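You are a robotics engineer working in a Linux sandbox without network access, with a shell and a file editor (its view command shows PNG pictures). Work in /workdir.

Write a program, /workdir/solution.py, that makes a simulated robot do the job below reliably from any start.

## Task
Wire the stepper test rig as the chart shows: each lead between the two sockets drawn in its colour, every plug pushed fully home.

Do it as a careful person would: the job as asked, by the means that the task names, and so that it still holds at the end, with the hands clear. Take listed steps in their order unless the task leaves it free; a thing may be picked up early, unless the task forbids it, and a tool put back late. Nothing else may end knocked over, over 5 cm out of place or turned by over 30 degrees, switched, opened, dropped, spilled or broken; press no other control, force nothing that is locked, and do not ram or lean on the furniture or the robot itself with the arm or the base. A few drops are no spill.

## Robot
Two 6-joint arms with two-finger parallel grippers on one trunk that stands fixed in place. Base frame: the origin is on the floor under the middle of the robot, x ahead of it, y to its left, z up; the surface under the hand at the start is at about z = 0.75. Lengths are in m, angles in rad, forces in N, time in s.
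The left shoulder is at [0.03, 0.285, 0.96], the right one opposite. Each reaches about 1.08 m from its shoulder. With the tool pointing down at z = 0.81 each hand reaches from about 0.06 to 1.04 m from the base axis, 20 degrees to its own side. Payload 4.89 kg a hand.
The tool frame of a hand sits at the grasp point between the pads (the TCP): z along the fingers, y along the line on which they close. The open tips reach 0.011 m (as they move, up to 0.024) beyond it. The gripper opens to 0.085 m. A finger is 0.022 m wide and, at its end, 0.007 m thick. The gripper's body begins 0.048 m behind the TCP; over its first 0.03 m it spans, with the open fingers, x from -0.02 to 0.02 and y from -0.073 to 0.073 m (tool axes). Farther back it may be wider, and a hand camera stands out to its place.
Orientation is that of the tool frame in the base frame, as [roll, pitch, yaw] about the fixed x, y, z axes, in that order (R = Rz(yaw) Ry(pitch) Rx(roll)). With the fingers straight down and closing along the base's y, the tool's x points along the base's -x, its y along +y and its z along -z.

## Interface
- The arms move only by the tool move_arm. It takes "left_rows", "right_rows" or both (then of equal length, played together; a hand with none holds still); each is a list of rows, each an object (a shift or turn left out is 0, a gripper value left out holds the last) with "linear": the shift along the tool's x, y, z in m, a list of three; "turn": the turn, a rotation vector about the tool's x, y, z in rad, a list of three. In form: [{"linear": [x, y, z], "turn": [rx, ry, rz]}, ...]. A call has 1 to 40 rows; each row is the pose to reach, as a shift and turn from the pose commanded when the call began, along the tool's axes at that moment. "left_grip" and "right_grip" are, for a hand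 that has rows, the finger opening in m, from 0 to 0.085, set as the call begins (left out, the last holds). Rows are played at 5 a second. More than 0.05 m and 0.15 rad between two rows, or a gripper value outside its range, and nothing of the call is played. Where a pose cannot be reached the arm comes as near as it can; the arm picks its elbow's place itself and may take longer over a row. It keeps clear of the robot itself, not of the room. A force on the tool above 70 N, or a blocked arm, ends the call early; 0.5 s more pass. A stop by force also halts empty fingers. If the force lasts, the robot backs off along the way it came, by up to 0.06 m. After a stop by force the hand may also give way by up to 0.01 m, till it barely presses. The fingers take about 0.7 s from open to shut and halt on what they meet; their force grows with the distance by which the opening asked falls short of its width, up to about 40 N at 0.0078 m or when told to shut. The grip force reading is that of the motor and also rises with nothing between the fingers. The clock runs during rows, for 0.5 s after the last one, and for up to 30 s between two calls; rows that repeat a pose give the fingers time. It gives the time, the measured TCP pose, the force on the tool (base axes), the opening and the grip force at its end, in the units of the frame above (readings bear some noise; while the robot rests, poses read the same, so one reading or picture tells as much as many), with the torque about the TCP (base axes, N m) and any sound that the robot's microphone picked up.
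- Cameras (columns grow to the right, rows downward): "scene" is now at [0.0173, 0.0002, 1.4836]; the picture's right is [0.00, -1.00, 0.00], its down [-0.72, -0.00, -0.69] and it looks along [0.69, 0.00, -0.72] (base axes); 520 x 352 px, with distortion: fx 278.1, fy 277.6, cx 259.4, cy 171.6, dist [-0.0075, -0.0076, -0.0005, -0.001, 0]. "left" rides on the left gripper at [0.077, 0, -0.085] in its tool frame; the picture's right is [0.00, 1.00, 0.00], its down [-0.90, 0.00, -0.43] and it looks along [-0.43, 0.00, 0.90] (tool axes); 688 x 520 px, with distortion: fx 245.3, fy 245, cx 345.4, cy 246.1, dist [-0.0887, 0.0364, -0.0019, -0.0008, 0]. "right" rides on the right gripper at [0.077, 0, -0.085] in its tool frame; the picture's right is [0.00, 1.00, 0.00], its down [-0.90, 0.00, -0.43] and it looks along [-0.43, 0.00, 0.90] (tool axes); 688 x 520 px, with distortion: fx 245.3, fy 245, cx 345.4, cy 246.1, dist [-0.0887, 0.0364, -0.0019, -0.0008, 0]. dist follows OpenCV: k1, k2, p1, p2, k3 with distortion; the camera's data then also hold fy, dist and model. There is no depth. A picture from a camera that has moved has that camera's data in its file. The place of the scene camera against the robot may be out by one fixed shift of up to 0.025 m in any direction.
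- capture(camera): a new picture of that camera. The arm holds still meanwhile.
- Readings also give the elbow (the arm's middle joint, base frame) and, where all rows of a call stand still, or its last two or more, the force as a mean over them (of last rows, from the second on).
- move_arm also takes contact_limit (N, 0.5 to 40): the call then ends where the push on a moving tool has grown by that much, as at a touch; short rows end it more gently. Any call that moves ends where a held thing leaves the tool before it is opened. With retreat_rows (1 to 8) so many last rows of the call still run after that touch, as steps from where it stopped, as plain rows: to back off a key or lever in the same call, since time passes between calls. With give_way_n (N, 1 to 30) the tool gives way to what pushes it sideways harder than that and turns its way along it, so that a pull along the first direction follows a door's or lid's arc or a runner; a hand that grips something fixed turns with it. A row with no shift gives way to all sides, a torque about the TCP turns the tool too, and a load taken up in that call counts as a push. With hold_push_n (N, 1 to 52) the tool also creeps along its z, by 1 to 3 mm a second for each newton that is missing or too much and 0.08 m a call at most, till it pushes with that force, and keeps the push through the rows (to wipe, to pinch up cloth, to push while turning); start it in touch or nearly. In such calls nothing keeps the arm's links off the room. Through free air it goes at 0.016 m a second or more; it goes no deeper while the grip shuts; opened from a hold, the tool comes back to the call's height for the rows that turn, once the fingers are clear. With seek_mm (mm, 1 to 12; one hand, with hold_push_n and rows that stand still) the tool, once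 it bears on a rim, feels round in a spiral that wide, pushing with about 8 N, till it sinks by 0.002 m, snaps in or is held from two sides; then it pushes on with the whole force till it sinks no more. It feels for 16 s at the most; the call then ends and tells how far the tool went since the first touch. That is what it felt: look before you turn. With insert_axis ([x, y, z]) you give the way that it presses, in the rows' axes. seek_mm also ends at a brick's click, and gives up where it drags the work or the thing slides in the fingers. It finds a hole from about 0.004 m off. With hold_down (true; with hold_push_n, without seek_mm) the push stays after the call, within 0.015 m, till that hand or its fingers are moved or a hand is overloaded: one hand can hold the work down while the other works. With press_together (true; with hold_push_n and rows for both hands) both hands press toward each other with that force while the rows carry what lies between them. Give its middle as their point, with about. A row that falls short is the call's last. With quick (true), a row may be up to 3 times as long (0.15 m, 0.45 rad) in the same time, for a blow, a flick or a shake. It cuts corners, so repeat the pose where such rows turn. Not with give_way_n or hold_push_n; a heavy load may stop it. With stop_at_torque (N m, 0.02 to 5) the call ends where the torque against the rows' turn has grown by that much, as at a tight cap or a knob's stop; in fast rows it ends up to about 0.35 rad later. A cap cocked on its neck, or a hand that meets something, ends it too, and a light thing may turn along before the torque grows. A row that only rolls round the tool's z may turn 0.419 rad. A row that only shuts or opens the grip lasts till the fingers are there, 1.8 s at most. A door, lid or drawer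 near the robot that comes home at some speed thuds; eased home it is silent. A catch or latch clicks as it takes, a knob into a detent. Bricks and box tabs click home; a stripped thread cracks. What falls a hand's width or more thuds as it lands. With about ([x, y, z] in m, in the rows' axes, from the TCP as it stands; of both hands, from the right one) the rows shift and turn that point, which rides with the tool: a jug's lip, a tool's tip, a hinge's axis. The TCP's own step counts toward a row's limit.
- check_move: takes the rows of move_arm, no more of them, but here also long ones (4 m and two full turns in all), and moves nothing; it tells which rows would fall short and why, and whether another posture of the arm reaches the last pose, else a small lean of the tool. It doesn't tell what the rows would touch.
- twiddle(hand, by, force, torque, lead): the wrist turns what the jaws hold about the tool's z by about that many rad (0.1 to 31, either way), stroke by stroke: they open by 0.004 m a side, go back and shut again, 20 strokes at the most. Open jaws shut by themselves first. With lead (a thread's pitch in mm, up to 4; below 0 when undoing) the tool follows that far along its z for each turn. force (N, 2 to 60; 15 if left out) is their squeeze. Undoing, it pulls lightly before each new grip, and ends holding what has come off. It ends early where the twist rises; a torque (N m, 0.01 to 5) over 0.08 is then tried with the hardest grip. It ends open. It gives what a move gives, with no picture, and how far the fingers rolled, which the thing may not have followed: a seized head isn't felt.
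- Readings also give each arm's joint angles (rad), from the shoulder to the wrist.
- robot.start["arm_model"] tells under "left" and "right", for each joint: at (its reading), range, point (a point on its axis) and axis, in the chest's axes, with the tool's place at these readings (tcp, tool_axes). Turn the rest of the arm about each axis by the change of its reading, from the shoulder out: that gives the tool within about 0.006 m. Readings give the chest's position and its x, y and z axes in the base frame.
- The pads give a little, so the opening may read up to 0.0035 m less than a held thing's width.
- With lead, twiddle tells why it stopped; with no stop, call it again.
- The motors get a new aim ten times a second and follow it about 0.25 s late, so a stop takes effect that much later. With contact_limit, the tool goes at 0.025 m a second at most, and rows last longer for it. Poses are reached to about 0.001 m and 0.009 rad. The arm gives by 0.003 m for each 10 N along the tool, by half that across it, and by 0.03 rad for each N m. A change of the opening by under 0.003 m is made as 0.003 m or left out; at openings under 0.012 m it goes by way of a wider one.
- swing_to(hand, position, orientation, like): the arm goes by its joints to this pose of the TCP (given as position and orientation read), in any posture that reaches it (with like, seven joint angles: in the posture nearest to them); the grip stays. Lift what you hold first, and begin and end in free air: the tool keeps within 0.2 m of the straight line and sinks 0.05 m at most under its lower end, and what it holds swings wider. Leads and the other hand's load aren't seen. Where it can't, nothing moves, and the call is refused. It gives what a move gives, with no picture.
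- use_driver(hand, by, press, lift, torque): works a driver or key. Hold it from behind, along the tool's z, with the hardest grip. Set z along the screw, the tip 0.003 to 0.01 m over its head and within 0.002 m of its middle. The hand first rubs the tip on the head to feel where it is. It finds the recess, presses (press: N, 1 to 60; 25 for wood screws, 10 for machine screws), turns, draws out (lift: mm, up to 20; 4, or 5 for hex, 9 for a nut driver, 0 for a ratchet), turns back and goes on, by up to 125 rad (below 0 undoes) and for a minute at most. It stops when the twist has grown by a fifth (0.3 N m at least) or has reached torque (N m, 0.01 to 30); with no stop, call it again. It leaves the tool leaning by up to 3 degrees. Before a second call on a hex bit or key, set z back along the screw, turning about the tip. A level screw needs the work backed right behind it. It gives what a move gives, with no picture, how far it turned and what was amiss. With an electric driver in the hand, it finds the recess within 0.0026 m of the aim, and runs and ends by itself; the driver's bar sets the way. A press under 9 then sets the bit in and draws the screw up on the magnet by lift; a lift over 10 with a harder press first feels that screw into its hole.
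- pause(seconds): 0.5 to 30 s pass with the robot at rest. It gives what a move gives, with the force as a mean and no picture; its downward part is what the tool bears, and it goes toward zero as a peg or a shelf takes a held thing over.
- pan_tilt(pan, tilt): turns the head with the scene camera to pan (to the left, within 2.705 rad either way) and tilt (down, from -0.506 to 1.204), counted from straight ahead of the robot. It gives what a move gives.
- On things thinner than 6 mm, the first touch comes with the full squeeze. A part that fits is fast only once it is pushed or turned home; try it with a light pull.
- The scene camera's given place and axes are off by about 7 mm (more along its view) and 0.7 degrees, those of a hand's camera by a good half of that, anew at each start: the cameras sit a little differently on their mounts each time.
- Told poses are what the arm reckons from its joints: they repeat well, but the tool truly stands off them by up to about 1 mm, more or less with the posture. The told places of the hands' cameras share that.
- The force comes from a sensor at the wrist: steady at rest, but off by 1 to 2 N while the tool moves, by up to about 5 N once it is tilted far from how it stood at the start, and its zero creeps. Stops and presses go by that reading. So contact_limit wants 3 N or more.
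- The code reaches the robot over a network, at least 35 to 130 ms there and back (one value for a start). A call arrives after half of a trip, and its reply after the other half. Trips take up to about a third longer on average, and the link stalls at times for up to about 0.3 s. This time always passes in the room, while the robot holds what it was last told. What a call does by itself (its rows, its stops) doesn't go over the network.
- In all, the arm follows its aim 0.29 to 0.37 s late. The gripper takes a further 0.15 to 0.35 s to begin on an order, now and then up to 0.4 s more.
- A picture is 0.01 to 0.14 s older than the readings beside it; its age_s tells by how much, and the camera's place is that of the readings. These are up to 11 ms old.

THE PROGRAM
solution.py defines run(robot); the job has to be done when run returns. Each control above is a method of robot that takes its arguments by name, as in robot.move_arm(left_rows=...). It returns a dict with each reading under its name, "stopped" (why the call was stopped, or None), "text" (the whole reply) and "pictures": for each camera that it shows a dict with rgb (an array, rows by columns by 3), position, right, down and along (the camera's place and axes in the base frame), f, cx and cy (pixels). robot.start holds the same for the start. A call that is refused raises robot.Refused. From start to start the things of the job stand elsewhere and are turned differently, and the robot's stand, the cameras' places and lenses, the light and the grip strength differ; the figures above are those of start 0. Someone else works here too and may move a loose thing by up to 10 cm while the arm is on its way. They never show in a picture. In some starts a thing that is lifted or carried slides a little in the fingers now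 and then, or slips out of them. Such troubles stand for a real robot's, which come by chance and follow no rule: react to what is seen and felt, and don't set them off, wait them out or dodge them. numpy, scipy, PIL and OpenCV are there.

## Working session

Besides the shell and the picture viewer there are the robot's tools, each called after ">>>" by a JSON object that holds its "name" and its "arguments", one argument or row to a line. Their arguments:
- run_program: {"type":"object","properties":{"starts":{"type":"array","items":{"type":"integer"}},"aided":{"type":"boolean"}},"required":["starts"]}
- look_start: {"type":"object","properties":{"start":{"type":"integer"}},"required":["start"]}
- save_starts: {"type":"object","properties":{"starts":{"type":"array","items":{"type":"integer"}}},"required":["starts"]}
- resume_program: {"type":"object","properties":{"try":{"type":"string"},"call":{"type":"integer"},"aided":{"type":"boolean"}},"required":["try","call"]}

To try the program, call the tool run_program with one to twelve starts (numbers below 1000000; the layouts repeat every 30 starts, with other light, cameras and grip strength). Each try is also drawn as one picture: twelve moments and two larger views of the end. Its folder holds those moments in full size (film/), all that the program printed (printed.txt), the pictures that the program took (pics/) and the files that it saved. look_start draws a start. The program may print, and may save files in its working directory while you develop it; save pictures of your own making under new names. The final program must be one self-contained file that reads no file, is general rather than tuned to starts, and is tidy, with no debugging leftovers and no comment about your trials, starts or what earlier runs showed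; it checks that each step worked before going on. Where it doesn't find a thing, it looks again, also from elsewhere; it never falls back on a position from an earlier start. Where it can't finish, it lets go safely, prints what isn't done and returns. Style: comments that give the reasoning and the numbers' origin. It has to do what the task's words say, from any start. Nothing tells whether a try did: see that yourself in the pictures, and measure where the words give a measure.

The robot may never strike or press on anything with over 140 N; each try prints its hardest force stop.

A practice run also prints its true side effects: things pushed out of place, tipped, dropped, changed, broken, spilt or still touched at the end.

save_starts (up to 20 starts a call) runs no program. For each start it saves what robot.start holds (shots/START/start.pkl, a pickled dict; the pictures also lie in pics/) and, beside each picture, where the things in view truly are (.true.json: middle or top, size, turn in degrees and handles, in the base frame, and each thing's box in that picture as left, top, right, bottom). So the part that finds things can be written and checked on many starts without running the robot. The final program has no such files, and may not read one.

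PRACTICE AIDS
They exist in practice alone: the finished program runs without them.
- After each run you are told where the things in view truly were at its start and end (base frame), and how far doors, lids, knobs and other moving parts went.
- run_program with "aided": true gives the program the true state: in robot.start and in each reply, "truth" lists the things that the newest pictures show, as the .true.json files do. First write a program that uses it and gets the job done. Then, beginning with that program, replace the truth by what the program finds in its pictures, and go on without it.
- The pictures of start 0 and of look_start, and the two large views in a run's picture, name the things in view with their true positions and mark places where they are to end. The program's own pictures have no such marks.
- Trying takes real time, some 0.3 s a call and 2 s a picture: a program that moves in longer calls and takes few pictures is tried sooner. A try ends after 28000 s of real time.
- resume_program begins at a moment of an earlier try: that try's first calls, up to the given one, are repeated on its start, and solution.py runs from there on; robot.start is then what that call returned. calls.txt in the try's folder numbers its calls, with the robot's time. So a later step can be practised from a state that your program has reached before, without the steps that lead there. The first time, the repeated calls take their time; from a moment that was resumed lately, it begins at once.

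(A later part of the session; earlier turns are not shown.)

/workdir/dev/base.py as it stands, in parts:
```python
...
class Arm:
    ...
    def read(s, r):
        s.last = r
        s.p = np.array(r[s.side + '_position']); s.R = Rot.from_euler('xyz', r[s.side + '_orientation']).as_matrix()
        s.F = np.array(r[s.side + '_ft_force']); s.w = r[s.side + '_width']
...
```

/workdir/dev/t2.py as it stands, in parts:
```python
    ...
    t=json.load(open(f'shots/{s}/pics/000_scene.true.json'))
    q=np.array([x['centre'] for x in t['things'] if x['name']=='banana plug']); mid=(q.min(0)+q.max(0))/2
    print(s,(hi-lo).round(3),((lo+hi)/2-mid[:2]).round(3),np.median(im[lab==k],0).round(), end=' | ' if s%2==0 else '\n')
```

View /workdir/v/a.png

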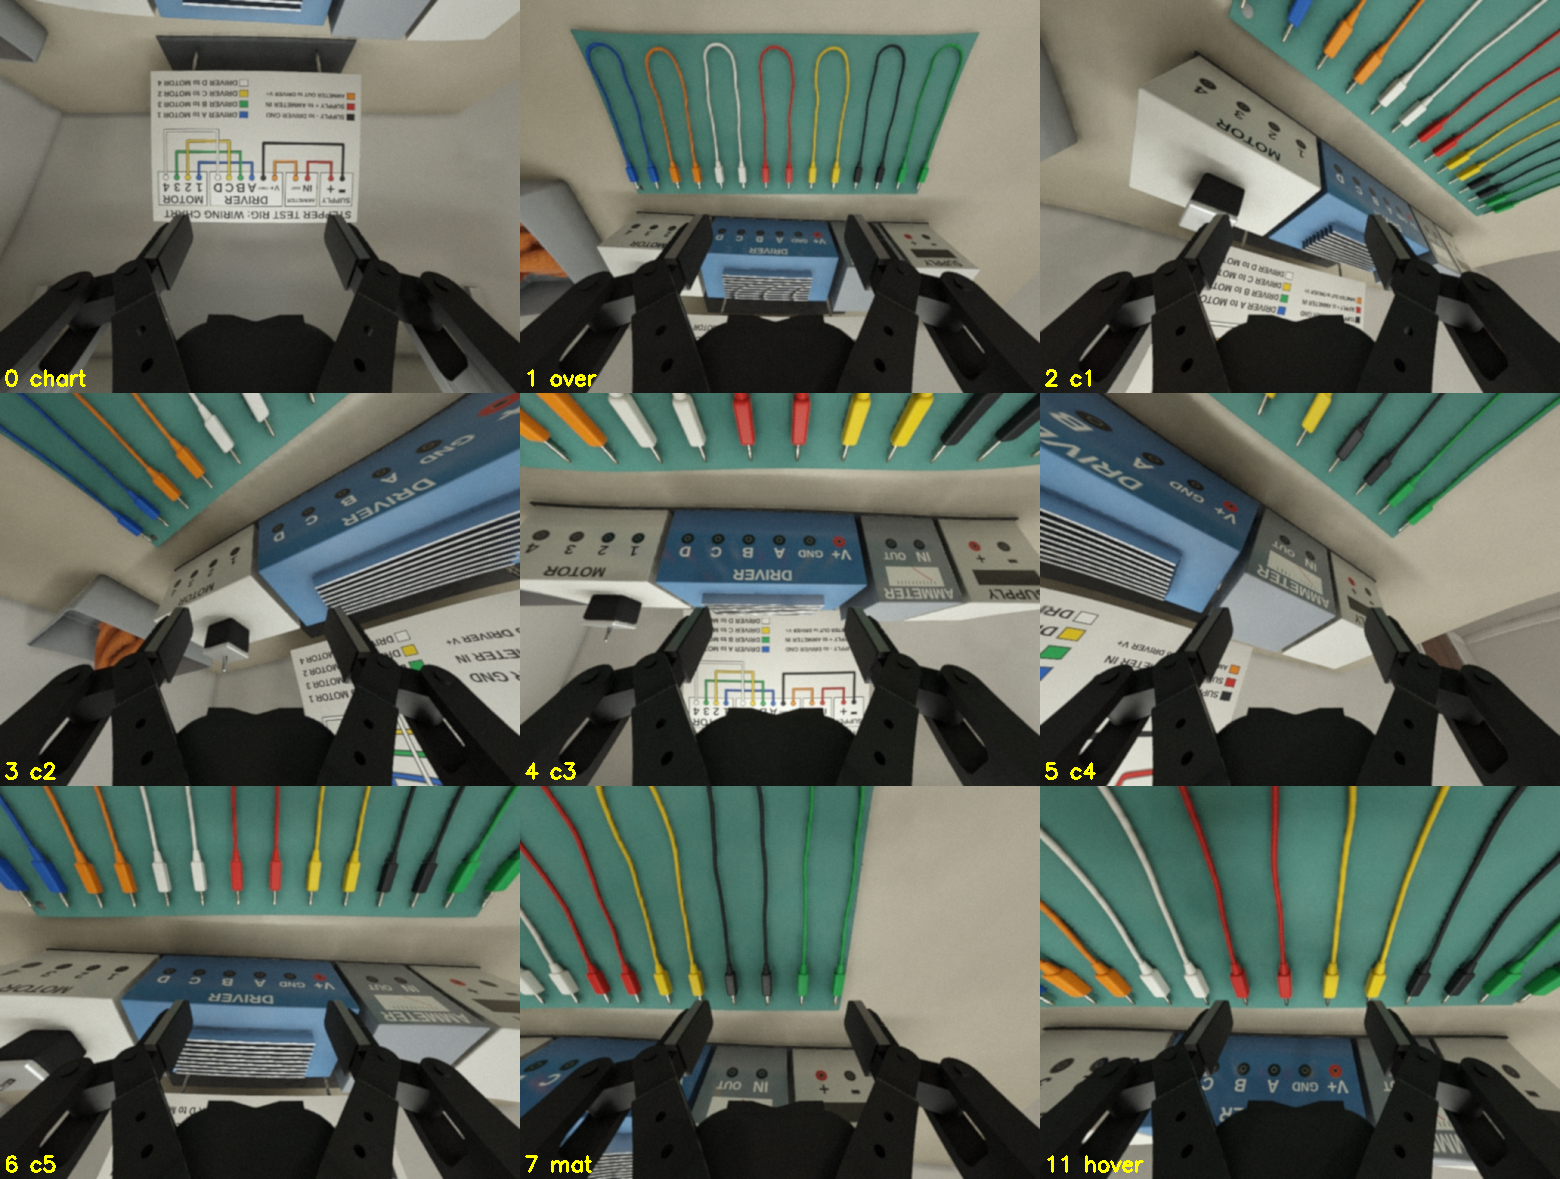

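```bash
cd /workdir; mkdir -p src; cat > src/p1_view.py <<'EOF'
# ---------------------------------------------------------------- geometry and pictures

UP = np.array([0.0, 0.0, 1.0])


def heading(yaw):
    return np.array([np.cos(yaw), np.sin(yaw), 0.0])


def leftward(yaw):
    return heading(yaw + np.pi / 2)


def wrapped(angle):
    return (angle + np.pi) % (2 * np.pi) - np.pi


def tool_axes(yaw, tilt):
    """Fingers down, their tips swung by tilt toward the heading yaw; the camera trails behind."""
    return Rotation.from_euler("yz", [-tilt, yaw]).as_matrix() @ np.diag([-1.0, 1.0, -1.0])


def disc(radius):
    size = 2 * int(radius) + 1
    return cv2.getStructuringElement(cv2.MORPH_ELLIPSE, (size, size))


class View:
    """A picture and the camera that took it. mount is the correction to the camera's told
    pose: a shift and a rotation vector in the camera's own axes."""

    def __init__(self, picture, mount=(0, 0, 0, 0, 0, 0)):
        self.rgb = np.asarray(picture["rgb"], np.float32)
        self.dist = np.array(picture.get("dist", np.zeros(5)), float)
        self.matrix = np.array([[picture["f"], 0, picture["cx"]],
                                [0, picture.get("fy", picture["f"]), picture["cy"]], [0, 0, 1.0]])
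        self.told = (np.array(picture["position"], float),
                     np.column_stack([picture["right"], picture["down"], picture["along"]]))
        self.set_mount(mount)

    def set_mount(self, mount):
        position, axes = self.told
        self.position = position + axes @ np.asarray(mount[:3], float)
        self.axes = axes @ Rotation.from_rotvec(mount[3:6]).as_matrix()

    def project(self, points):
        """Pixels of base-frame points, in an array of any shape. Far outside the field of view
        the lens model folds back, so such points are sent off the picture."""
        local = (np.asarray(points, float) - self.position) @ self.axes
        depth = np.maximum(local[..., 2], 1e-6)
        x, y = local[..., 0] / depth, local[..., 1] / depth
        r2 = np.minimum(x * x + y * y, 9.0)
        k1, k2, p1, p2, k3 = self.dist
        gain = 1 + r2 * (k1 + r2 * (k2 + r2 * k3))
        bent = np.stack([x * gain + 2 * p1 * x * y + p2 * (r2 + 2 * x * x),
                         y * gain + 2 * p2 * x * y + p1 * (r2 + 2 * y * y)], -1)
        pixels = bent * np.diag(self.matrix)[:2] + self.matrix[:2, 2]
        return np.where((r2 < 4.5)[..., None], pixels, -1000.0)

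    def rays(self, pixels):
        flat = cv2.undistortPointsIter(np.asarray(pixels, float).reshape(-1, 1, 2), self.matrix,
                                       self.dist, None, None, (3, 30, 1e-6)).reshape(-1, 2)
        return np.column_stack([flat, np.ones(len(flat))]) @ self.axes.T

    def on_plane(self, pixels, point, normal=UP):
        rays = self.rays(pixels)
        return self.position + rays * ((point - self.position) @ normal / (rays @ normal))[:, None]

    def sample(self, image, points, outside=0.0):
        """Values of an image of this view's size at a 2-D array of base-frame points."""
        pixels = self.project(points).astype(np.float32)
        return cv2.remap(image, pixels[..., 0], pixels[..., 1], cv2.INTER_LINEAR,
                         borderMode=cv2.BORDER_CONSTANT, borderValue=(outside,) * 4)


def grid(centre, row_axis, column_axis, half_rows, half_columns, step):
    """A 2-D array of points on a plane, with centre in its middle."""
    rows, columns = (np.arange(-round(half / step), round(half / step) + 1) * step
                     for half in (half_rows, half_columns))
    return centre + rows[:, None, None] * row_axis + columns[None, :, None] * column_axis


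EOF
cat > src/p2_rig.py <<'EOF'
# ---------------------------------------------------------------- sockets and chart

def find_row(view, ink, radius, span):
    """Pixels of 14 round marks spaced like the sockets, and their mean contrast.

    ink is an image that is high on the marks, radius their size and span the least and
    greatest length of the row, in pixels. Any two strong blobs are tried as marks near the
    two ends, under a range of foreshortenings. The hand camera hangs upside down, so the
    rig's left end is on the picture's right.
    """
    ink = cv2.undistort(ink, view.matrix, view.dist)
    blob = cv2.GaussianBlur(ink, (0, 0), 0.45 * radius) - cv2.GaussianBlur(ink, (0, 0), 1.2 * radius)
    # The weaker of the two curvatures tells a dot from a line or an edge.
    soft = cv2.GaussianBlur(ink, (0, 0), 0.7 * radius)
    xx, yy, xy = (cv2.Sobel(soft, cv2.CV_32F, *order) for order in ((2, 0), (0, 2), (1, 1)))
    roundness = (-(xx + yy) / 2 - np.hypot((xx - yy) / 2, xy)) * radius ** 2 / 4
    response = np.sqrt(np.clip(np.minimum(roundness, 2 * blob), 0, None))
    v, u = np.nonzero((response == cv2.dilate(response, disc(radius))) & (response > 0))
    peaks = np.column_stack([u, v])[np.argsort(-response[v, u])[:200]].astype(float)
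    first, last = (peaks[i.ravel()] for i in np.indices((len(peaks),) * 2))
    run = first - last
    level = (run[:, 0] > 0.6 * span[0]) & (run[:, 0] < span[1]) & (abs(run[:, 1]) < 0.3 * run[:, 0])
    first, run = first[level], run[level]
    best, marks = 0.0, None
    for (i, j), keystone in product(((0, 13), (1, 12), (2, 11), (3, 10)), np.arange(-0.3, 0.31, 0.02)):
        share = SOCKET_LEFT / np.ptp(SOCKET_LEFT)
        share = share / (1 + keystone * share)
        tried = first[:, None] - run[:, None] * ((share - share[i]) / (share[j] - share[i]))[:, None]
        score = map_coordinates(response, [tried[..., 1], tried[..., 0]], order=1).mean(1)
        length = tried[:, 0, 0] - tried[:, -1, 0]
        score[(length < span[0]) | (length > span[1])] = 0
        if len(score) and score.max() > best:
            best, marks = score.max(), tried[score.argmax()]
    if marks is None:
        return None, 0.0
    rays = np.column_stack([marks, np.ones(len(marks))]) @ np.linalg.inv(view.matrix).T
    return view.project(view.position + rays @ view.axes.T), best


class Rig:
    """The row of sockets: its middle, and the heading along which plugs go in."""

    def __init__(self, middle, yaw):
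        self.middle, self.yaw = np.array(middle, float), yaw
        self.inward, self.left = heading(yaw), leftward(yaw)
        self.sockets = self.middle + SOCKET_LEFT[:, None] * self.left

    def before(self, points):
        """How far points lie in front of the panel."""
        return (self.middle - points) @ self.inward


def socket_ink(view):
    """Black and red socket rings are both darker in green and blue than any of the panels."""
    return -np.log(view.rgb[..., 1] + view.rgb[..., 2] + 30)


def measure_socket(view, ink, rig, index, reach):
    """Pixel of a socket's centre within reach of where it is expected, or None."""
    step, half = 0.0005, 0.0095
    radius = np.linalg.norm(grid(np.zeros(3), UP, rig.left, half, half, step), axis=2)
    ring = np.clip((SOCKET_RADIUS - radius) / 0.0015 + 0.5, 0, 1).astype(np.float32)
    # The metal bush in the middle glints, and the labels begin just outside: leave both out.
    used = ((radius > 0.004) & (radius <= half)).astype(np.float32)
    points = grid(rig.sockets[index], UP, rig.left, half + reach, half + reach, step)
    patch = view.sample(ink, points, np.nan)
    if np.isnan(patch).any():
        return None
    match = np.nan_to_num(cv2.matchTemplate(patch - patch.mean(), ring, cv2.TM_CCOEFF_NORMED, mask=used))
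    peak = np.array(np.unravel_index(match.argmax(), match.shape))
    if match.max() < 0.72 or peak.min() == 0 or peak.max() == len(match) - 1:
        return None
    near = match[peak[0] - 1:peak[0] + 2, peak[1] - 1:peak[1] + 2]
    fraction = [(a - c) / (2 * (a - 2 * b + c)) for a, b, c in (near[:, 1], near[1])]
    up, left = (peak + fraction - len(match) // 2) * step
    return view.project(rig.sockets[index] + up * UP + left * rig.left)


def spot_rig(view):
    """The rig's rough pose from one view of its front, or None."""
    marks, _ = find_row(view, socket_ink(view), 6.0, (350, 760))
    if marks is None:
        return None
    points = view.on_plane(marks, SOCKET_Z * UP)
    along, middle = np.polyfit(SOCKET_LEFT, points, 1)
    if abs(np.linalg.norm(along) - 1) > 0.1:
        return None
    return Rig(middle, np.arctan2(-along[0], along[1]))


def calibrate(views, rig):
    """Fit the rig's pose and the hand camera's mount to the sockets as seen from several
    directions. Returns both, or None if too few sockets agree."""
    inks = [socket_ink(view) for view in views]
    state = np.r_[np.zeros(6), rig.middle, rig.yaw]

    def misfit(state):
        sockets, errors = Rig(state[6:9], state[9]).sockets, []
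        for view, found in zip(views, seen):
            view.set_mount(state[:6])
            errors += [view.project(sockets[index]) - pixel for index, pixel in found]
        # Weak priors: the mount is out by about 4 mm and 0.007 rad, the row's height is known.
        priors = np.r_[state[:3] / 0.004, state[3:6] / 0.007, (state[8] - SOCKET_Z) / 0.002]
        return np.r_[np.ravel(errors), priors]

    for reach in (0.012, 0.006, 0.003):
        rig, seen = Rig(state[6:9], state[9]), []
        for view, ink in zip(views, inks):
            view.set_mount(state[:6])
            # Sockets seen at a grazing angle or behind the fingers would only mislead.
            rays = rig.sockets - view.position
            plain = (rays @ rig.inward > 0.4 * np.linalg.norm(rays, axis=1)) \
                & (view.project(rig.sockets)[:, 1] < view.matrix[1, 2] + 25)
            found = [(i, measure_socket(view, ink, rig, i, reach)) for i in np.nonzero(plain)[0]]
            seen.append([(i, pixel) for i, pixel in found if pixel is not None])
        if sum(len(found) >= 4 for found in seen) < 3:
            return None
        state = least_squares(misfit, state, loss="soft_l1", f_scale=0.7, x_scale=0.01).x
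    errors = np.linalg.norm(misfit(state)[:-7].reshape(-1, 2), axis=1)
    if np.median(errors) > 1.0 or len({i for found in seen for i, _ in found}) < 12:
        return None
    return Rig(state[6:9], state[9]), state[:6]


def read_chart(view):
    """{colour: (left socket, right socket)} from the chart's row of coloured dots, or None.

    The chart draws the sockets in the order and spacing that they have on the rig.
    """
    soft = cv2.GaussianBlur(view.rgb, (0, 0), 0.7)
    paper = cv2.blur(cv2.morphologyEx(soft, cv2.MORPH_CLOSE, disc(12)), (15, 15))
    tint = soft / np.maximum(paper, 1)
    marks, _ = find_row(view, 1 - tint.min(2), 3.5, (170, 420))
    if marks is None:
        return None
    dots = np.array([cv2.getRectSubPix(tint, (3, 3), tuple(mark)).mean((0, 1)) for mark in marks])
    names = 2 * list(CHART_INKS)
    cost = np.linalg.norm(dots[:, None] - np.array([CHART_INKS[name] for name in names]), axis=2)
    sockets, chosen = linear_sum_assignment(cost ** 2)
    # Every dot must look most like the colour that it was given, and fairly like it.
    if (cost[sockets, chosen] > np.minimum(cost.min(1) + 1e-6, 0.35)).any():
        return None
    return {name: tuple(int(i) for i in sockets if names[chosen[i]] == name) for name in CHART_INKS}


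EOF
cat > src/p0_head.py <<'EOF'
from itertools import product

import cv2
import numpy as np
from scipy.ndimage import map_coordinates
from scipy.optimize import least_squares, linear_sum_assignment, minimize
from scipy.spatial.transform import Rotation

SOCKET_LEFT = 0.285 - np.array([0, .036, .114, .150, .220, .256, .292, .328, .364, .400, .460, .496, .532, .568])
SOCKET_Z = 0.800
SOCKET_RADIUS = 0.0072
CHART_INKS = {"black": (.2,.2,.2), "red": (.85,.25,.25), "orange": (1,.62,.25), "blue": (.22,.42,.85), "green": (.25,.7,.35), "yellow": (1,.88,.25), "white": (.93,.93,.93)}

EOF
cat > dev/t3.py <<'EOF'
import pickle,glob,time
exec(''.join(open(f).read() for f in sorted(glob.glob('src/p[0-2]*.py'))))
np.set_printoptions(precision=4,suppress=True,linewidth=200)
res=[[] for _ in range(14)]; D=[]
for s in (24,20,13,8,17,2):
    S=pickle.load(open(f'runs/007_start{s}/snaps.pkl','rb'))
    V=[View(x) for x in S]
    t=time.time(); rig=spot_rig(V[4]); out=calibrate(V[1:7],rig); t1=time.time()
    rig2,m=out
    print(s,rig2.middle,np.degrees(rig2.yaw).round(2),m,round(t1-t,1))
    o=[]
    for k,v in enumerate(V[1:],1):
        v.set_mount(m); ink=socket_ink(v); e=[]
        for i in range(14):
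            px=measure_socket(v,ink,rig2,i,0.004)
            if px is not None:
                d=v.on_plane(px,rig2.middle,rig2.inward)[0]-rig2.sockets[i]; e.append([d@rig2.left,d[2]])
                if 1<k<7: res[i].append(e[-1])
        if e: o.append(f"{S[k]['tag']}:{len(e)}{(np.median(e,0)*1e3).round(1)}")
    print('  ',*o)
    t=time.time(); print('  ',read_chart(V[0]),round(time.time()-t,1))
    view=V[0]; soft = cv2.GaussianBlur(view.rgb, (0, 0), 0.7)
    paper = cv2.blur(cv2.morphologyEx(soft, cv2.MORPH_CLOSE, disc(12)), (15, 15)); tint = soft / np.maximum(paper, 1)
    marks, sc = find_row(view, 1 - tint.min(2), 3.5, (170, 420))
    D.append([cv2.getRectSubPix(tint, (3, 3), tuple(mark)).mean((0, 1)) for mark in marks])
print(np.array([np.median(r,0) for r in res]).T*1e3)
print(np.mean(D,0).T.round(2)); print(np.std(D,0).T.round(2))
EOF
python3 dev/t3.py
```

```text
24 [ 0.7966 -0.1107  0.799 ] -2.64 [ 0.0023  0.0033  0.0035 -0.0053 -0.0001 -0.0003] 0.7
   over:11[-0.  -0.9] c1:11[ 0.5 -0.3] c2:9[0.1 0.4] c3:13[-0.2  0.1] c4:7[-0.1 -0.1] c5:14[-0.1  0.1] mat:5[-0.8  0.1] mat:7[-0.   0.2] mat:6[0.1 0.2] hover:5[-0.1  0.2] hover:5[0.1 0.3] hover:4[-1.6  0.3]
   {'black': (0, 5), 'red': (1, 2), 'orange': (3, 4), 'blue': (6, 10), 'green': (7, 12), 'yellow': (8, 11), 'white': (9, 13)} 0.3
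20 [ 0.6005 -0.1839  0.7989] -2.02 [-0.0028 -0.0005 -0.0072  0.0001  0.0024  0.0025] 0.7
   over:10[-0.3  0.4] c1:14[ 0.4 -0.1] c2:10[-0.1  0.2] c3:14[-0.  -0.1] c4:7[ 0. -0.] c5:14[-0.  0.] mat:6[-0.8  0.3] mat:8[0.2 0.9] mat:5[0.1 0.8] hover:5[0.5 0.5] hover:7[0.  0.7] hover:6[-0.8  0.5]
   {'black': (0, 5), 'red': (1, 2), 'orange': (3, 4), 'blue': (6, 10), 'green': (7, 12), 'yellow': (8, 11), 'white': (9, 13)} 0.2
13 [ 0.5834 -0.2387  0.8   ] 3.85 [ 0.0006  0.0029 -0.0081 -0.0018 -0.0022  0.0043] 0.5
   over:13[-0.2 -0.1] c1:13[ 0.8 -0.2] c2:8[-0.4 -0.1] c3:12[0. 0.] c4:8[0.2 0.3] c5:13[-0.2 -0.1] mat:6[-0.3 -0.1] mat:7[0.1 0.2] mat:6[0.2 0.2] hover:6[0.1 0.3] hover:7[0.  0.4] hover:5[-1.1  0.5]
   {'black': (0, 5), 'red': (1, 2), 'orange': (3, 4), 'blue': (6, 10), 'green': (7, 12), 'yellow': (8, 11), 'white': (9, 13)} 0.2
8 [ 0.6862 -0.1674  0.7996] 3.11 [-0.0011  0.0017  0.004  -0.003   0.      0.0075] 0.5
   over:12[-0.3  0.4] c1:13[ 0.4 -0.1] c2:8[0.  0.3] c3:12[-0.  -0.1] c4:8[0. 0.] c5:12[-0.1 -0.1] mat:3[-1.1  0.1] mat:7[-0.4  0.8] mat:6[-0.1  0.8] hover:5[-0.2  0.4] hover:6[-0.1  0.5] hover:3[-0.8  0.5]
   {'black': (0, 5), 'red': (1, 2), 'orange': (3, 4), 'blue': (6, 10), 'green': (7, 12), 'yellow': (8, 11), 'white': (9, 13)} 0.2
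17 [ 0.648  -0.0201  0.7988] 0.13 [-0.0028 -0.0009  0.0015  0.0022  0.0041 -0.001 ] 0.6
   over:10[-0.5  0.6] c1:11[0.3 0. ] c2:8[-0.1  0.2] c3:12[ 0.1 -0.1] c4:9[-0.  -0.4] c5:12[-0.1  0.2] mat:3[-1.   0.6] mat:5[-0.1  1.2] mat:5[-0.1  0.9] hover:5[0.3 0.6] hover:6[-0.3  0.6] hover:4[-0.9  0.5]
   {'black': (0, 5), 'red': (1, 2), 'orange': (3, 4), 'blue': (6, 10), 'green': (7, 12), 'yellow': (8, 11), 'white': (9, 13)} 0.2
2 [ 0.7368 -0.2908  0.7996] -4.13 [-0.0037  0.0009  0.0034  0.0009  0.0082 -0.0025] 0.6
   over:11[-0.7 -0.1] c1:13[ 0.6 -0.4] c2:10[-0.2  0. ] c3:12[-0.1  0.1] c4:6[-0.3 -0.6] c5:12[-0.1  0.2] mat:4[-0.9  0.1] mat:6[-0.4  0.3] mat:5[-0.   0.3] hover:4[-0.1  0.3] hover:4[-0.7  0.5] hover:4[-0.8  0.4]
   {'black': (0, 5), 'red': (1, 2), 'orange': (3, 4), 'blue': (6, 10), 'green': (7, 12), 'yellow': (8, 11), 'white': (9, 13)} 0.3
[[ 1.1648 -1.0324 -0.3798 -2.5244  0.1899  0.1514  0.0995  0.0435 -0.0713 -0.086  -0.0476 -0.016   0.0276  0.0923]
 [-0.2908 -0.1912 -0.0711 -0.0539 -0.0043 -0.0568 -0.0099  0.0519  0.0356  0.0767  0.0178  0.0209  0.0287 -0.0292]]
[[0.32 0.83 0.84 0.93 0.95 0.34 0.36 0.37 0.96 0.99 0.33 0.96 0.33 0.99]
 [0.31 0.36 0.37 0.69 0.69 0.33 0.53 0.75 0.88 0.99 0.5  0.87 0.71 0.99]
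 [0.3  0.32 0.33 0.4  0.38 0.31 0.82 0.48 0.41 0.99 0.8  0.35 0.45 0.99]]
[[0.05 0.03 0.03 0.01 0.01 0.04 0.04 0.03 0.01 0.01 0.03 0.01 0.02 0.01]
 [0.04 0.05 0.05 0.04 0.04 0.04 0.03 0.02 0.01 0.   0.03 0.02 0.02 0.01]
 [0.04 0.04 0.04 0.08 0.08 0.03 0.02 0.03 0.07 0.01 0.02 0.06 0.02 0.01]]
```

```bash
cd /workdir; python3 - <<'EOF'
import re
s=open('src/p0_head.py').read()
s=re.sub(r'SOCKET_LEFT = .*','SOCKET_LEFT = np.array([286, 248, 171, 133, 65, 29, -7, -43, -79, -115, -175, -211, -247, -283]) / 1000',s)
s=re.sub(r'CHART_INKS = .*','CHART_INKS = {"black": (0.33, 0.32, 0.31), "red": (0.83, 0.36, 0.33), "orange": (0.94, 0.69, 0.39), "yellow": (0.96, 0.88, 0.38), "green": (0.35, 0.73, 0.46), "blue": (0.35, 0.52, 0.81), "white": (0.99, 0.99, 0.99)}',s)
open('src/p0_head.py','w').write(s)
EOF
python3 dev/t3.py | tail -8 | head -2
cat > dev/t4.py <<'EOF'
import pickle,glob,time
exec(''.join(open(f).read() for f in sorted(glob.glob('src/p[0-2]*.py'))))
np.set_printoptions(precision=2,suppress=True,linewidth=200)
names='green black yellow red white orange blue'.split()
def plugs(truth):
    q=np.array([t['centre'] for t in truth if t['name']=='banana plug']); q=q[np.argsort(-q[:,1])]
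    k=np.array([0,1,2,3,6,7,10,11,12,13]); f=np.polyfit(k,q,1)
    return np.arange(14)[:,None]*f[0]+f[1], np.arctan2(f[0][0],-f[0][1])
def feat(c): 
    l=np.log(c+8); return np.stack([l[...,0]-l[...,1],l[...,2]-l[...,1],l.mean(-1)],-1)
F={n:[] for n in names+['table','matraw']}; tiles=[]
for s in (24,20,13,8,17,2):
    S=pickle.load(open(f'runs/007_start{s}/snaps.pkl','rb'))
    V=[View(x) for x in S]; rig,m=calibrate(V[1:7],spot_rig(V[4]))
    P,yaw=plugs(S[1]['truth']); h=heading(yaw); l=leftward(yaw)
    for k in (1,6,7,8,9,10,11,12):
        v=V[k]; v.set_mount(m)
        a=v.sample(v.rgb,(P[:-1]+P[1:])[None]/2-0.03*h-0.006*UP,np.nan)[0]; mat=np.nanmedian(a,0); F['matraw'].append(feat(mat))
        c=v.sample(v.rgb,P[None]-0.009*h+0.005*UP,np.nan)[0]
        px=v.project(P)
        for i in range(14):
            if 30<px[i,0]<660 and 10<px[i,1]<270: F[names[i//2]].append(feat(c[i])-feat(mat))
        t=v.sample(v.rgb,np.array([[P[0]+0.05*l-0.012*UP,P[-1]-0.05*l-0.012*UP]]),np.nan)[0]
        for x in t:
            if not np.isnan(x).any(): F['table'].append(feat(x)-feat(mat))
    v=V[6]; i=np.argmin(abs(P[:,1]-v.position[1]))
    tiles.append(v.sample(v.rgb,grid(P[i]+0.006*UP-0.015*h,-h,-l,0.045,0.016,0.0002))); print(s,(P[i]-v.position)*1000)
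for n,f in F.items(): f=np.array(f); print(n,len(f),np.median(f,0),f.std(0),f.min(0),f.max(0))
im=np.hstack(tiles)[:,:,::-1].astype(np.uint8).copy()
for mm in range(-60,31,10):
    r=int((30-mm)*5); cv2.line(im,(0,r),(im.shape[1],r),(0,0,0) if mm else (255,0,255),1); cv2.putText(im,str(mm),(0,r-2),0,0.4,(255,255,255))
cv2.imwrite('v/z.png',cv2.resize(im,None,fx=1.5,fy=1.5))
EOF
python3 dev/t4.py
```

```text
[[ 0.1292 -0.1143 -0.3883 -0.544   0.1707  0.1381  0.0837  0.0445 -0.0619 -0.0894 -0.047  -0.0184  0.0314  0.0931]
 [-0.2631 -0.1129 -0.0907 -0.0707  0.0002 -0.0537  0.004   0.0514  0.0236  0.0817  0.0452  0.0141  0.0153 -0.0488]]
24 [  18.29   16.41 -224.85]
20 [  16.05  -10.53 -232.31]
13 [  11.67    5.93 -234.61]
8 [  10.89   16.83 -224.15]
17 [  19.16    2.09 -225.12]
2 [  24.63   -6.23 -223.63]
green 56 [-0.69 -0.49 -0.13] [0.09 0.03 0.06] [-0.79 -0.57 -0.23] [-0.36 -0.4   0.03]
black 64 [ 0.4   0.08 -0.64] [0.03 0.02 0.19] [ 0.31  0.03 -0.78] [ 0.49  0.11 -0.14]
yellow 70 [ 0.52 -0.92  0.27] [0.04 0.28 0.07] [ 0.44 -1.63  0.04] [ 0.62 -0.5   0.38]
red 78 [ 1.42 -0.04 -0.17] [0.19 0.03 0.12] [ 1.03 -0.1  -0.34] [1.76 0.03 0.12]
white 61 [0.42 0.04 0.62] [0.03 0.01 0.06] [0.36 0.02 0.52] [0.49 0.07 0.76]
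orange 56 [ 0.87 -1.1  -0.07] [0.08 0.31 0.14] [ 0.63 -1.4  -0.27] [ 1.01 -0.35  0.22]
blue 44 [-0.28  0.65 -0.24] [0.08 0.05 0.08] [-0.34  0.5  -0.43] [ 0.03  0.73 -0.11]
table 50 [ 0.45 -0.02  0.4 ] [0.02 0.02 0.12] [ 0.4  -0.07  0.16] [0.51 0.01 0.61]
matraw 48 [-0.37 -0.1   4.71] [0.04 0.02 0.2 ] [-0.46 -0.13  4.1 ] [-0.3  -0.05  4.92]
```

View /workdir/v/z.png

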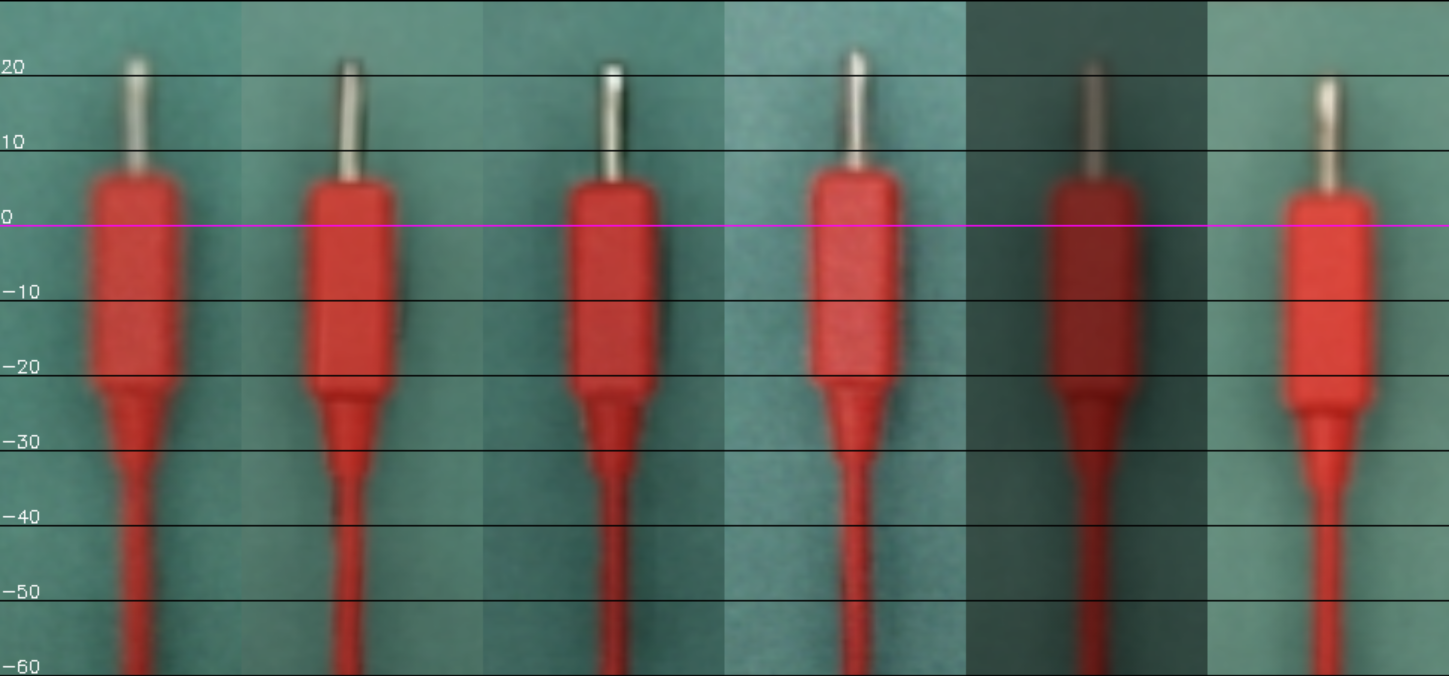

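```bash
cd /workdir; cat > src/p0_head.py <<'EOF'
"""Wire the stepper test rig as its chart shows.

One hand does the whole job. It reads the chart, then measures the row of sockets from several
directions, which also calibrates its camera. A plugged lead hangs over the front of the mat,
so leads that it would cover are first drawn back, and a lead that lies far from its sockets
is walked there along the back of the mat, one plug at a time. Each plug is pushed in until
it snaps, and at the end every socket is inspected.
"""
from collections import namedtuple
from itertools import product

import cv2
import numpy as np
from scipy.ndimage import map_coordinates
from scipy.optimize import least_squares, linear_sum_assignment, minimize
from scipy.spatial.transform import Rotation

# Sizes of the equipment in m, measured in calibrated hand-camera pictures and by touch.
TABLE_Z = 0.750
MAT_Z = TABLE_Z + 0.006
MAT_SIZE = np.array([0.25, 0.56])
SOCKET_Z = TABLE_Z + 0.050
SOCKET_RADIUS = 0.0072
BOX_TOP_Z = TABLE_Z + 0.125
SOCKET_NAMES = ("SUPPLY -", "SUPPLY +", "AMMETER IN", "AMMETER OUT", "DRIVER V+", "DRIVER GND",
                "DRIVER A", "DRIVER B", "DRIVER C", "DRIVER D",
                "MOTOR 1", "MOTOR 2", "MOTOR 3", "MOTOR 4")
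# How far each of these lies to the left of the row's middle.
SOCKET_LEFT = np.array([286, 248, 170.5, 132.5, 65, 29, -7, -43, -79, -115,
                        -175, -211, -247, -283]) / 1000
# A plug is a square body with a pin in front and a conical sleeve behind. Its place is the
# middle of the body.
BODY_HALF, BODY_HALF_WIDTH, PIN, SLEEVE = 0.0145, 0.006, 0.018, 0.012
TIP = BODY_HALF + PIN

# The chart's inks as red, green and blue fractions of the paper round them.
CHART_INKS = {"black": (0.33, 0.32, 0.31), "red": (0.83, 0.36, 0.33), "orange": (0.94, 0.69, 0.39),
              "yellow": (0.96, 0.88, 0.38), "green": (0.35, 0.73, 0.46), "blue": (0.35, 0.52, 0.81),
              "white": (0.99, 0.99, 0.99)}
# Mean and spread of log(red / green) and log(blue / green), less the mat's own values in the
# same picture, which cancels the light's colour. Black and white are told apart by brightness.
HUES = {"red": (1.40, -0.04, 0.28, 0.14), "orange": (0.92, -1.10, 0.13, 0.35),
        "yellow": (0.50, -1.00, 0.10, 0.35), "green": (-0.66, -0.48, 0.20, 0.12),
        "blue": (-0.28, 0.65, 0.18, 0.16), "grey": (0.41, 0.03, 0.13, 0.10),
        "mat": (0.0, 0.0, 0.13, 0.10)}


EOF
cat > src/p3_plugs.py <<'EOF'
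# ---------------------------------------------------------------- mat and plugs

Plug = namedtuple("Plug", "middle yaw score")


def mat_pixels(rgb):
    """The mat's teal: much less red than green, and nearly as much blue."""
    red, green, blue = (cv2.GaussianBlur(rgb, (0, 0), 1.0) + 4).transpose(2, 0, 1)
    return (green > 1.22 * red) & (blue > 1.08 * red) & (blue < 1.03 * green) & (blue > 0.78 * green)


def find_mat(view, tolerance):
    """The mat's outline (4 corners, x and y) from a picture that shows all of it, or None."""
    mask = cv2.morphologyEx(mat_pixels(view.rgb).astype(np.uint8), cv2.MORPH_OPEN, disc(1))
    outlines, _ = cv2.findContours(cv2.morphologyEx(mask, cv2.MORPH_CLOSE, disc(4)),
                                   cv2.RETR_EXTERNAL, cv2.CHAIN_APPROX_NONE)
    for outline in sorted(outlines, key=cv2.contourArea, reverse=True)[:4]:
        box = cv2.minAreaRect(view.on_plane(outline, MAT_Z * UP)[:, :2].astype(np.float32))
        if np.all(abs(np.sort(box[1]) - MAT_SIZE) < tolerance):
            return cv2.boxPoints(box)
    return None


def log_colour(rgb):
    logs = np.log(rgb + 8)
    return np.stack([logs[..., 0] - logs[..., 1], logs[..., 2] - logs[..., 1], logs.mean(-1)], -1)


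def plug_parts(middle, yaw):
    """Corner points of a level plug's convex parts: body, sleeve, and the cord's stiff start."""
    axes = np.array([heading(yaw), leftward(yaw), UP])
    # The body's edges are rounded off by about 1 mm.
    wide, narrow = BODY_HALF_WIDTH, BODY_HALF_WIDTH - 0.001
    square = np.array([(a * s, b * t) for a, b in ((wide, narrow), (narrow, wide))
                       for s in (-1, 1) for t in (-1, 1)])
    circle = np.array([(np.cos(a), np.sin(a)) for a in np.arange(8) * np.pi / 4])
    rear, tail = -BODY_HALF, -BODY_HALF - SLEEVE
    parts = (((BODY_HALF, square), (rear, square)),
             ((rear, 0.0043 * circle), (tail, 0.0025 * circle)),
             ((tail, 0.002 * circle), (tail - 0.006, 0.002 * circle)))
    return [middle + np.vstack([np.column_stack([np.full(8, x), ring]) for x, ring in part]) @ axes
            for part in parts]


class Plan:
    """A picture redrawn on a level plane and sorted into the colours of the leads.

    Rows run away from the rig and columns to its right. Pixels below the row fingers show the
    gripper and are left out.
    """

    def __init__(self, view, fingers, rig, middle, half_depth, half_width, step):
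        self.view, self.middle, self.step, self.yaw = view, np.array(middle), step, rig.yaw
        self.axes = np.array([-rig.left, -rig.inward])
        self.points = grid(self.middle, self.axes[1], self.axes[0], half_depth, half_width, step)
        soft = cv2.GaussianBlur(view.rgb, (0, 0), 0.7)
        mat = mat_pixels(view.rgb)
        reference = log_colour(np.median(soft[mat] if mat.sum() > 500 else soft.reshape(-1, 3), 0))
        soft[max(int(fingers), 0):] = np.nan
        rgb = view.sample(soft, self.points, np.nan)
        self.seen = ~np.isnan(rgb[..., 0])
        colour = log_colour(np.nan_to_num(rgb)) - reference
        fit = {name: np.exp(-np.hypot((colour[..., 0] - a) / da, (colour[..., 1] - b) / db) * 2)
               for name, (a, b, da, db) in HUES.items()}
        total = sum(fit.values()) + 1e-5
        self.share = {name: (value / total * self.seen).astype(np.float32) for name, value in fit.items()}
        # The table is grey too, and shadows fall on everything: black and white must stand out
        # from their surroundings, taken as the median over 50 mm.
        level = np.clip(128 + 64 * np.where(self.seen, colour[..., 2], 0), 0, 255).astype(np.uint8)
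        rise = (level - cv2.medianBlur(level, int(0.025 / step) * 2 + 1).astype(np.float32)) / 64
        grey = self.share.pop("grey")
        self.share["black"] = grey * np.clip((-rise - 0.1) / 0.25, 0, 1) * (colour[..., 2] < -0.1)
        self.share["white"] = grey * np.clip((rise - 0.05) / 0.12, 0, 1) * (colour[..., 2] > 0)
        del self.share["mat"]

    def pixels(self, points):
        """Where points at any height show in the plan."""
        eye = self.view.position
        flat = eye + (points - eye) * ((self.middle[2] - eye[2]) / (points[..., 2] - eye[2]))[..., None]
        return (flat - self.middle) @ self.axes.T / self.step + (np.array(self.seen.shape[::-1]) - 1) / 2

    def silhouette(self, parts):
        mask = np.zeros(self.seen.shape, np.uint8)
        for part in parts:
            cv2.fillConvexPoly(mask, cv2.convexHull(np.round(self.pixels(part) * 16).astype(np.int32)), 1, shift=4)
        return mask > 0

    def hide(self, mask):
        self.seen &= ~mask
        for share in self.share.values():
            share[mask] = 0

    def agreement(self, share, middle, yaw):
        """How well a plug at this pose explains a colour: 1 if its outline is filled and the
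        3 mm round it are empty. Summed over strips across the plug, so that it varies smoothly."""
        axes = np.array([heading(yaw), leftward(yaw)])[:, :2] @ self.axes[:, :2].T
        hulls = [cv2.convexHull((self.pixels(part) @ axes.T).astype(np.float32))[:, 0]
                 for part in plug_parts(middle, yaw)]
        start, end = hulls[2][:, 0].min(), hulls[0][:, 0].max()
        rim = 0.003 / self.step
        along = np.r_[np.linspace(start, end, 48)[1:] - (end - start) / 94, end + rim * np.array([1, 3, 5]) / 6]
        low, high = np.full(50, np.inf), np.full(50, -np.inf)
        for hull in hulls:
            a, b = hull, np.roll(hull, -1, 0)
            t = (along[:, None] - a[:, 0]) / (b[:, 0] - a[:, 0] + 1e-9)
            across = np.where((t >= 0) & (t <= 1), a[:, 1] + t * (b[:, 1] - a[:, 1]), np.nan)
            low, high = np.fmin(low, np.fmin.reduce(across, 1)), np.fmax(high, np.fmax.reduce(across, 1))
        low[47:], high[47:] = low[44], high[44]
        inside = low[:, None] + (high - low)[:, None] * (np.arange(10) + 0.5) / 10
        beside = np.hstack([low[:, None] - rim * np.array([1, 3, 5]) / 6, high[:, None] + rim * np.array([1, 3, 5]) / 6])
        across = np.hstack([inside, beside])
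        pixels = np.stack([np.broadcast_to(along[:, None], across.shape), across], -1) @ axes
        values = map_coordinates(share, [pixels[..., 1], pixels[..., 0]], order=1)
        area = np.hstack([np.repeat((high - low)[:, None] / 10, 10, 1), np.full((50, 6), rim / 3)])
        own = np.zeros(area.shape, bool)
        own[:47, :10] = True
        return ((values * area)[own].sum() - (values * area)[~own].sum()) / area[own].sum()

    def fit(self, share, middle, yaw):
        def pose(change):
            return middle + np.r_[change[:2] / 1000, 0], yaw + change[2] / 20

        result = minimize(lambda change: -self.agreement(share, *pose(change)), np.zeros(3),
                          method="Nelder-Mead", options={"initial_simplex": 2 * np.eye(4, 3) - 0.5,
                                                         "xatol": 0.1, "fatol": 0.002, "maxfev": 120})
        middle, yaw = pose(result.x)
        return Plug(middle, wrapped(yaw), -result.fun)

    def plugs(self, name, count):
        """Up to count plugs of this colour that lie in the plane, the plainest first."""
        share, found = self.share[name].copy(), []
        offsets = grid(np.zeros(3), self.axes[1], self.axes[0], 0.018, 0.018, self.step)
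        turns = np.arange(12) * np.pi / 12
        bodies = [((abs(offsets @ heading(turn)) < BODY_HALF) & (abs(offsets @ leftward(turn)) < BODY_HALF_WIDTH))
                  for turn in turns]
        for _ in range(count + 2):
            filled = np.array([cv2.filter2D(share, -1, (body / body.sum()).astype(np.float32),
                                            borderType=cv2.BORDER_CONSTANT) for body in bodies])
            turn, row, column = np.unravel_index(filled.argmax(), filled.shape)
            if filled.max() < 0.5:
                break
            # The sleeve and the cord tell which end is the back.
            plug = max((self.fit(share, self.points[row, column], turns[turn] + half) for half in (0, np.pi)),
                       key=lambda plug: plug.score)
            if plug.score > 0.45:
                found.append(plug)
            covered = self.silhouette(plug_parts(plug.middle, plug.yaw)[:2]).astype(np.uint8)
            share[cv2.dilate(covered, disc(0.0015 / self.step)) > 0] = 0
        return sorted(found, key=lambda plug: -plug.score)[:count]


EOF
cat > dev/t5.py <<'EOF'
import pickle,glob,time
exec(''.join(open(f).read() for f in sorted(glob.glob('src/p[0-3]*.py'))))
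np.set_printoptions(precision=2,suppress=True,linewidth=200)
names='green black yellow red white orange blue'.split()
def plugs(truth):
    q=np.array([t['centre'] for t in truth if t['name']=='banana plug']); q=q[np.argsort(-q[:,1])]
    k=np.array([0,1,2,3,6,7,10,11,12,13]); f=np.polyfit(k,q,1)
    return np.arange(14)[:,None]*f[0]+f[1], np.arctan2(f[0][0],-f[0][1])
for s in range(30):
    m=find_mat(View(pickle.load(open(f'shots/{s}/start.pkl','rb'))['pictures']['scene']),0.06)
    if m is None: print('no mat',s)
for s in (24,20,13,8,17,2):
    S=pickle.load(open(f'runs/007_start{s}/snaps.pkl','rb'))
    V=[View(x) for x in S]; rig,m=calibrate(V[1:7],spot_rig(V[4]))
    P,yaw=plugs(S[1]['truth']); P=P-0.009*heading(yaw)
    V[1].set_mount(m); mat=find_mat(V[1],0.03); print(s,'mat',None if mat is None else (np.sort(cv2.minAreaRect(mat)[1])*1000, (mat.mean(0)-P.mean(0)[:2])*1000))
    for k in (1,6,8):
        v=V[k]; v.set_mount(m); t=time.time()
        plan=Plan(v,v.project(S[k]['p']+S[k]['R']@[0.011,0,0.026])[1],rig,rig.middle*[1,1,0]-0.17*rig.inward+0.762*UP,0.2,0.4,0.001)
        plan.hide(rig.before(plan.points)<0.008)
        E=[];sc=[]
        for n in names:
            for p in plan.plugs(n,2):
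                i=np.argmin(np.linalg.norm(P-p.middle,axis=1)); E.append(np.r_[(p.middle-P[i])[:2]*1000,np.degrees(p.yaw-yaw)]); sc.append(n[:3]+'%.2f'%p.score+('' if names[i//2]==n else '!!'))
        print('  ',k,len(E),np.median(E,0),np.abs(E-np.median(E,0)).max(0),*(sc if k==1 else [min(x[3:] for x in sc)]),round(time.time()-t,1))
EOF
python3 dev/t5.py
```

```text
24 mat (array([252.71, 561.25]), array([-82.66,  -0.93]))
   1 14 [-0.29 -1.65 -0.36] [1.23 2.35 1.76] gre0.88 gre0.83 bla0.50 bla0.47 yel0.83 yel0.81 red0.88 red0.88 whi0.83 whi0.82 ora0.81 ora0.81 blu0.89 blu0.89 3.5
   6 14 [ 1.45 -1.78 -0.04] [  0.57   8.49 140.55] 0.58 3.0
   8 12 [-14.93  -1.66  -1.11] [  3.73  17.5  148.22] 0.50 3.3
20 mat (array([252.55, 561.28]), array([-83.08,  -0.97]))
   1 14 [-0.61  0.92 -0.04] [235.55   9.31  88.59] gre0.91 gre0.87 bla0.69!! bla0.60 yel0.86 yel0.85 red0.88 red0.87 whi0.87 whi0.63!! ora0.77 ora0.76 blu0.90 blu0.90 3.1
   6 14 [ 0.34  1.51 -0.1 ] [  2.29   8.76 132.65] 0.46 2.9
   8 14 [-3.01  1.22 -0.1 ] [3.08 0.91 2.21] 0.65 3.1
13 mat (array([254.11, 562.66]), array([-83.13,  -0.63]))
   1 14 [-0.64 -1.21 -0.14] [0.79 1.14 1.31] gre0.90 gre0.87 bla0.59 bla0.58 yel0.83 yel0.82 red0.90 red0.90 whi0.88 whi0.87 ora0.84 ora0.83 blu0.91 blu0.90 3.2
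   6 14 [ 0.32 -1.16  0.25] [  3.22   8.96 130.35] 0.46 2.9
   8 14 [-1.37 -0.66  0.02] [1.11 1.18 1.59] 0.71 3.3
8 mat (array([253.14, 560.09]), array([-81.34,  -0.68]))
   1 14 [ 0.71 -1.28 -0.15] [1.39 1.67 2.89] gre0.91 gre0.86 bla0.56 bla0.54 yel0.87 yel0.86 red0.86 red0.86 whi0.88 whi0.87 ora0.67 ora0.66 blu0.91 blu0.89 3.0
   6 13 [ 1.7  -0.97 -0.17] [ 2.61  2.91 17.7 ] 0.62 2.9
   8 14 [-4.67 -1.11  0.12] [5.59 1.71 2.14] 0.59 3.1
17 mat (array([250.82, 558.89]), array([-83.17,  -3.56]))
   1 14 [-0.58 -1.46  0.03] [239.23  18.89  95.58] gre0.89 gre0.84 bla0.60!! bla0.55!! yel0.84 yel0.84 red0.88 red0.87 whi0.85 whi0.83 ora0.79 ora0.77 blu0.89 blu0.87 3.2
   6 13 [ 0.62 -0.99 -0.01] [0.74 2.03 2.35] 0.70 3.1
   8 14 [-9.72 -1.13  0.04] [9.49 1.34 3.58] 0.62 3.5
2 mat (array([251.83, 560.28]), array([-85.13,   0.13]))
   1 14 [-2.44 -0.49 -0.49] [1.61 1.56 4.87] gre0.89 gre0.84 bla0.58 bla0.54 yel0.84 yel0.83 red0.87 red0.87 whi0.88 whi0.87 ora0.76 ora0.75 blu0.91 blu0.90 3.0
   6 13 [-1.36 -0.23 -0.17] [0.42 0.9  1.84] 0.68 2.9
   8 14 [-11.31  -0.46  -0.22] [  4.62   5.83 150.42] 0.50 3.2
```

```bash
cd /workdir; cat > dev/t6.py <<'EOF'
import pickle,glob,time,sys
exec(''.join(open(f).read() for f in sorted(glob.glob('src/p[0-3]*.py'))))
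COL={'red':(0,0,255),'orange':(0,140,255),'yellow':(0,255,255),'green':(0,200,0),'blue':(255,60,0),'black':(255,0,255),'white':(255,255,255)}
def show(plan):
    a=np.nan_to_num(plan.view.sample(plan.view.rgb,plan.points))[:,:,::-1]
    b=sum(plan.share[n][...,None]*np.array(c) for n,c in COL.items())+30*plan.seen[...,None]
    return np.clip(np.hstack([a,b]),0,255).astype(np.uint8)
if __name__=='__main__':
  out=[]
  for s,k in ((24,1),(17,1),(20,1),(24,6)):
    S=pickle.load(open(f'runs/007_start{s}/snaps.pkl','rb'))
    V=[View(x) for x in S]; rig,m=calibrate(V[1:7],spot_rig(V[4]))
    v=V[k]; v.set_mount(m)
    plan=Plan(v,v.project(S[k]['p']+S[k]['R']@[0.011,0,0.026])[1],rig,rig.middle*[1,1,0]-0.11*rig.inward+0.762*UP,0.12,0.38,0.001)
    plan.hide(rig.before(plan.points)<0.008); out.append(show(plan))
  cv2.imwrite('v/z.png',np.vstack(out))
EOF
python3 dev/t6.py
```

```text
(no output)
```

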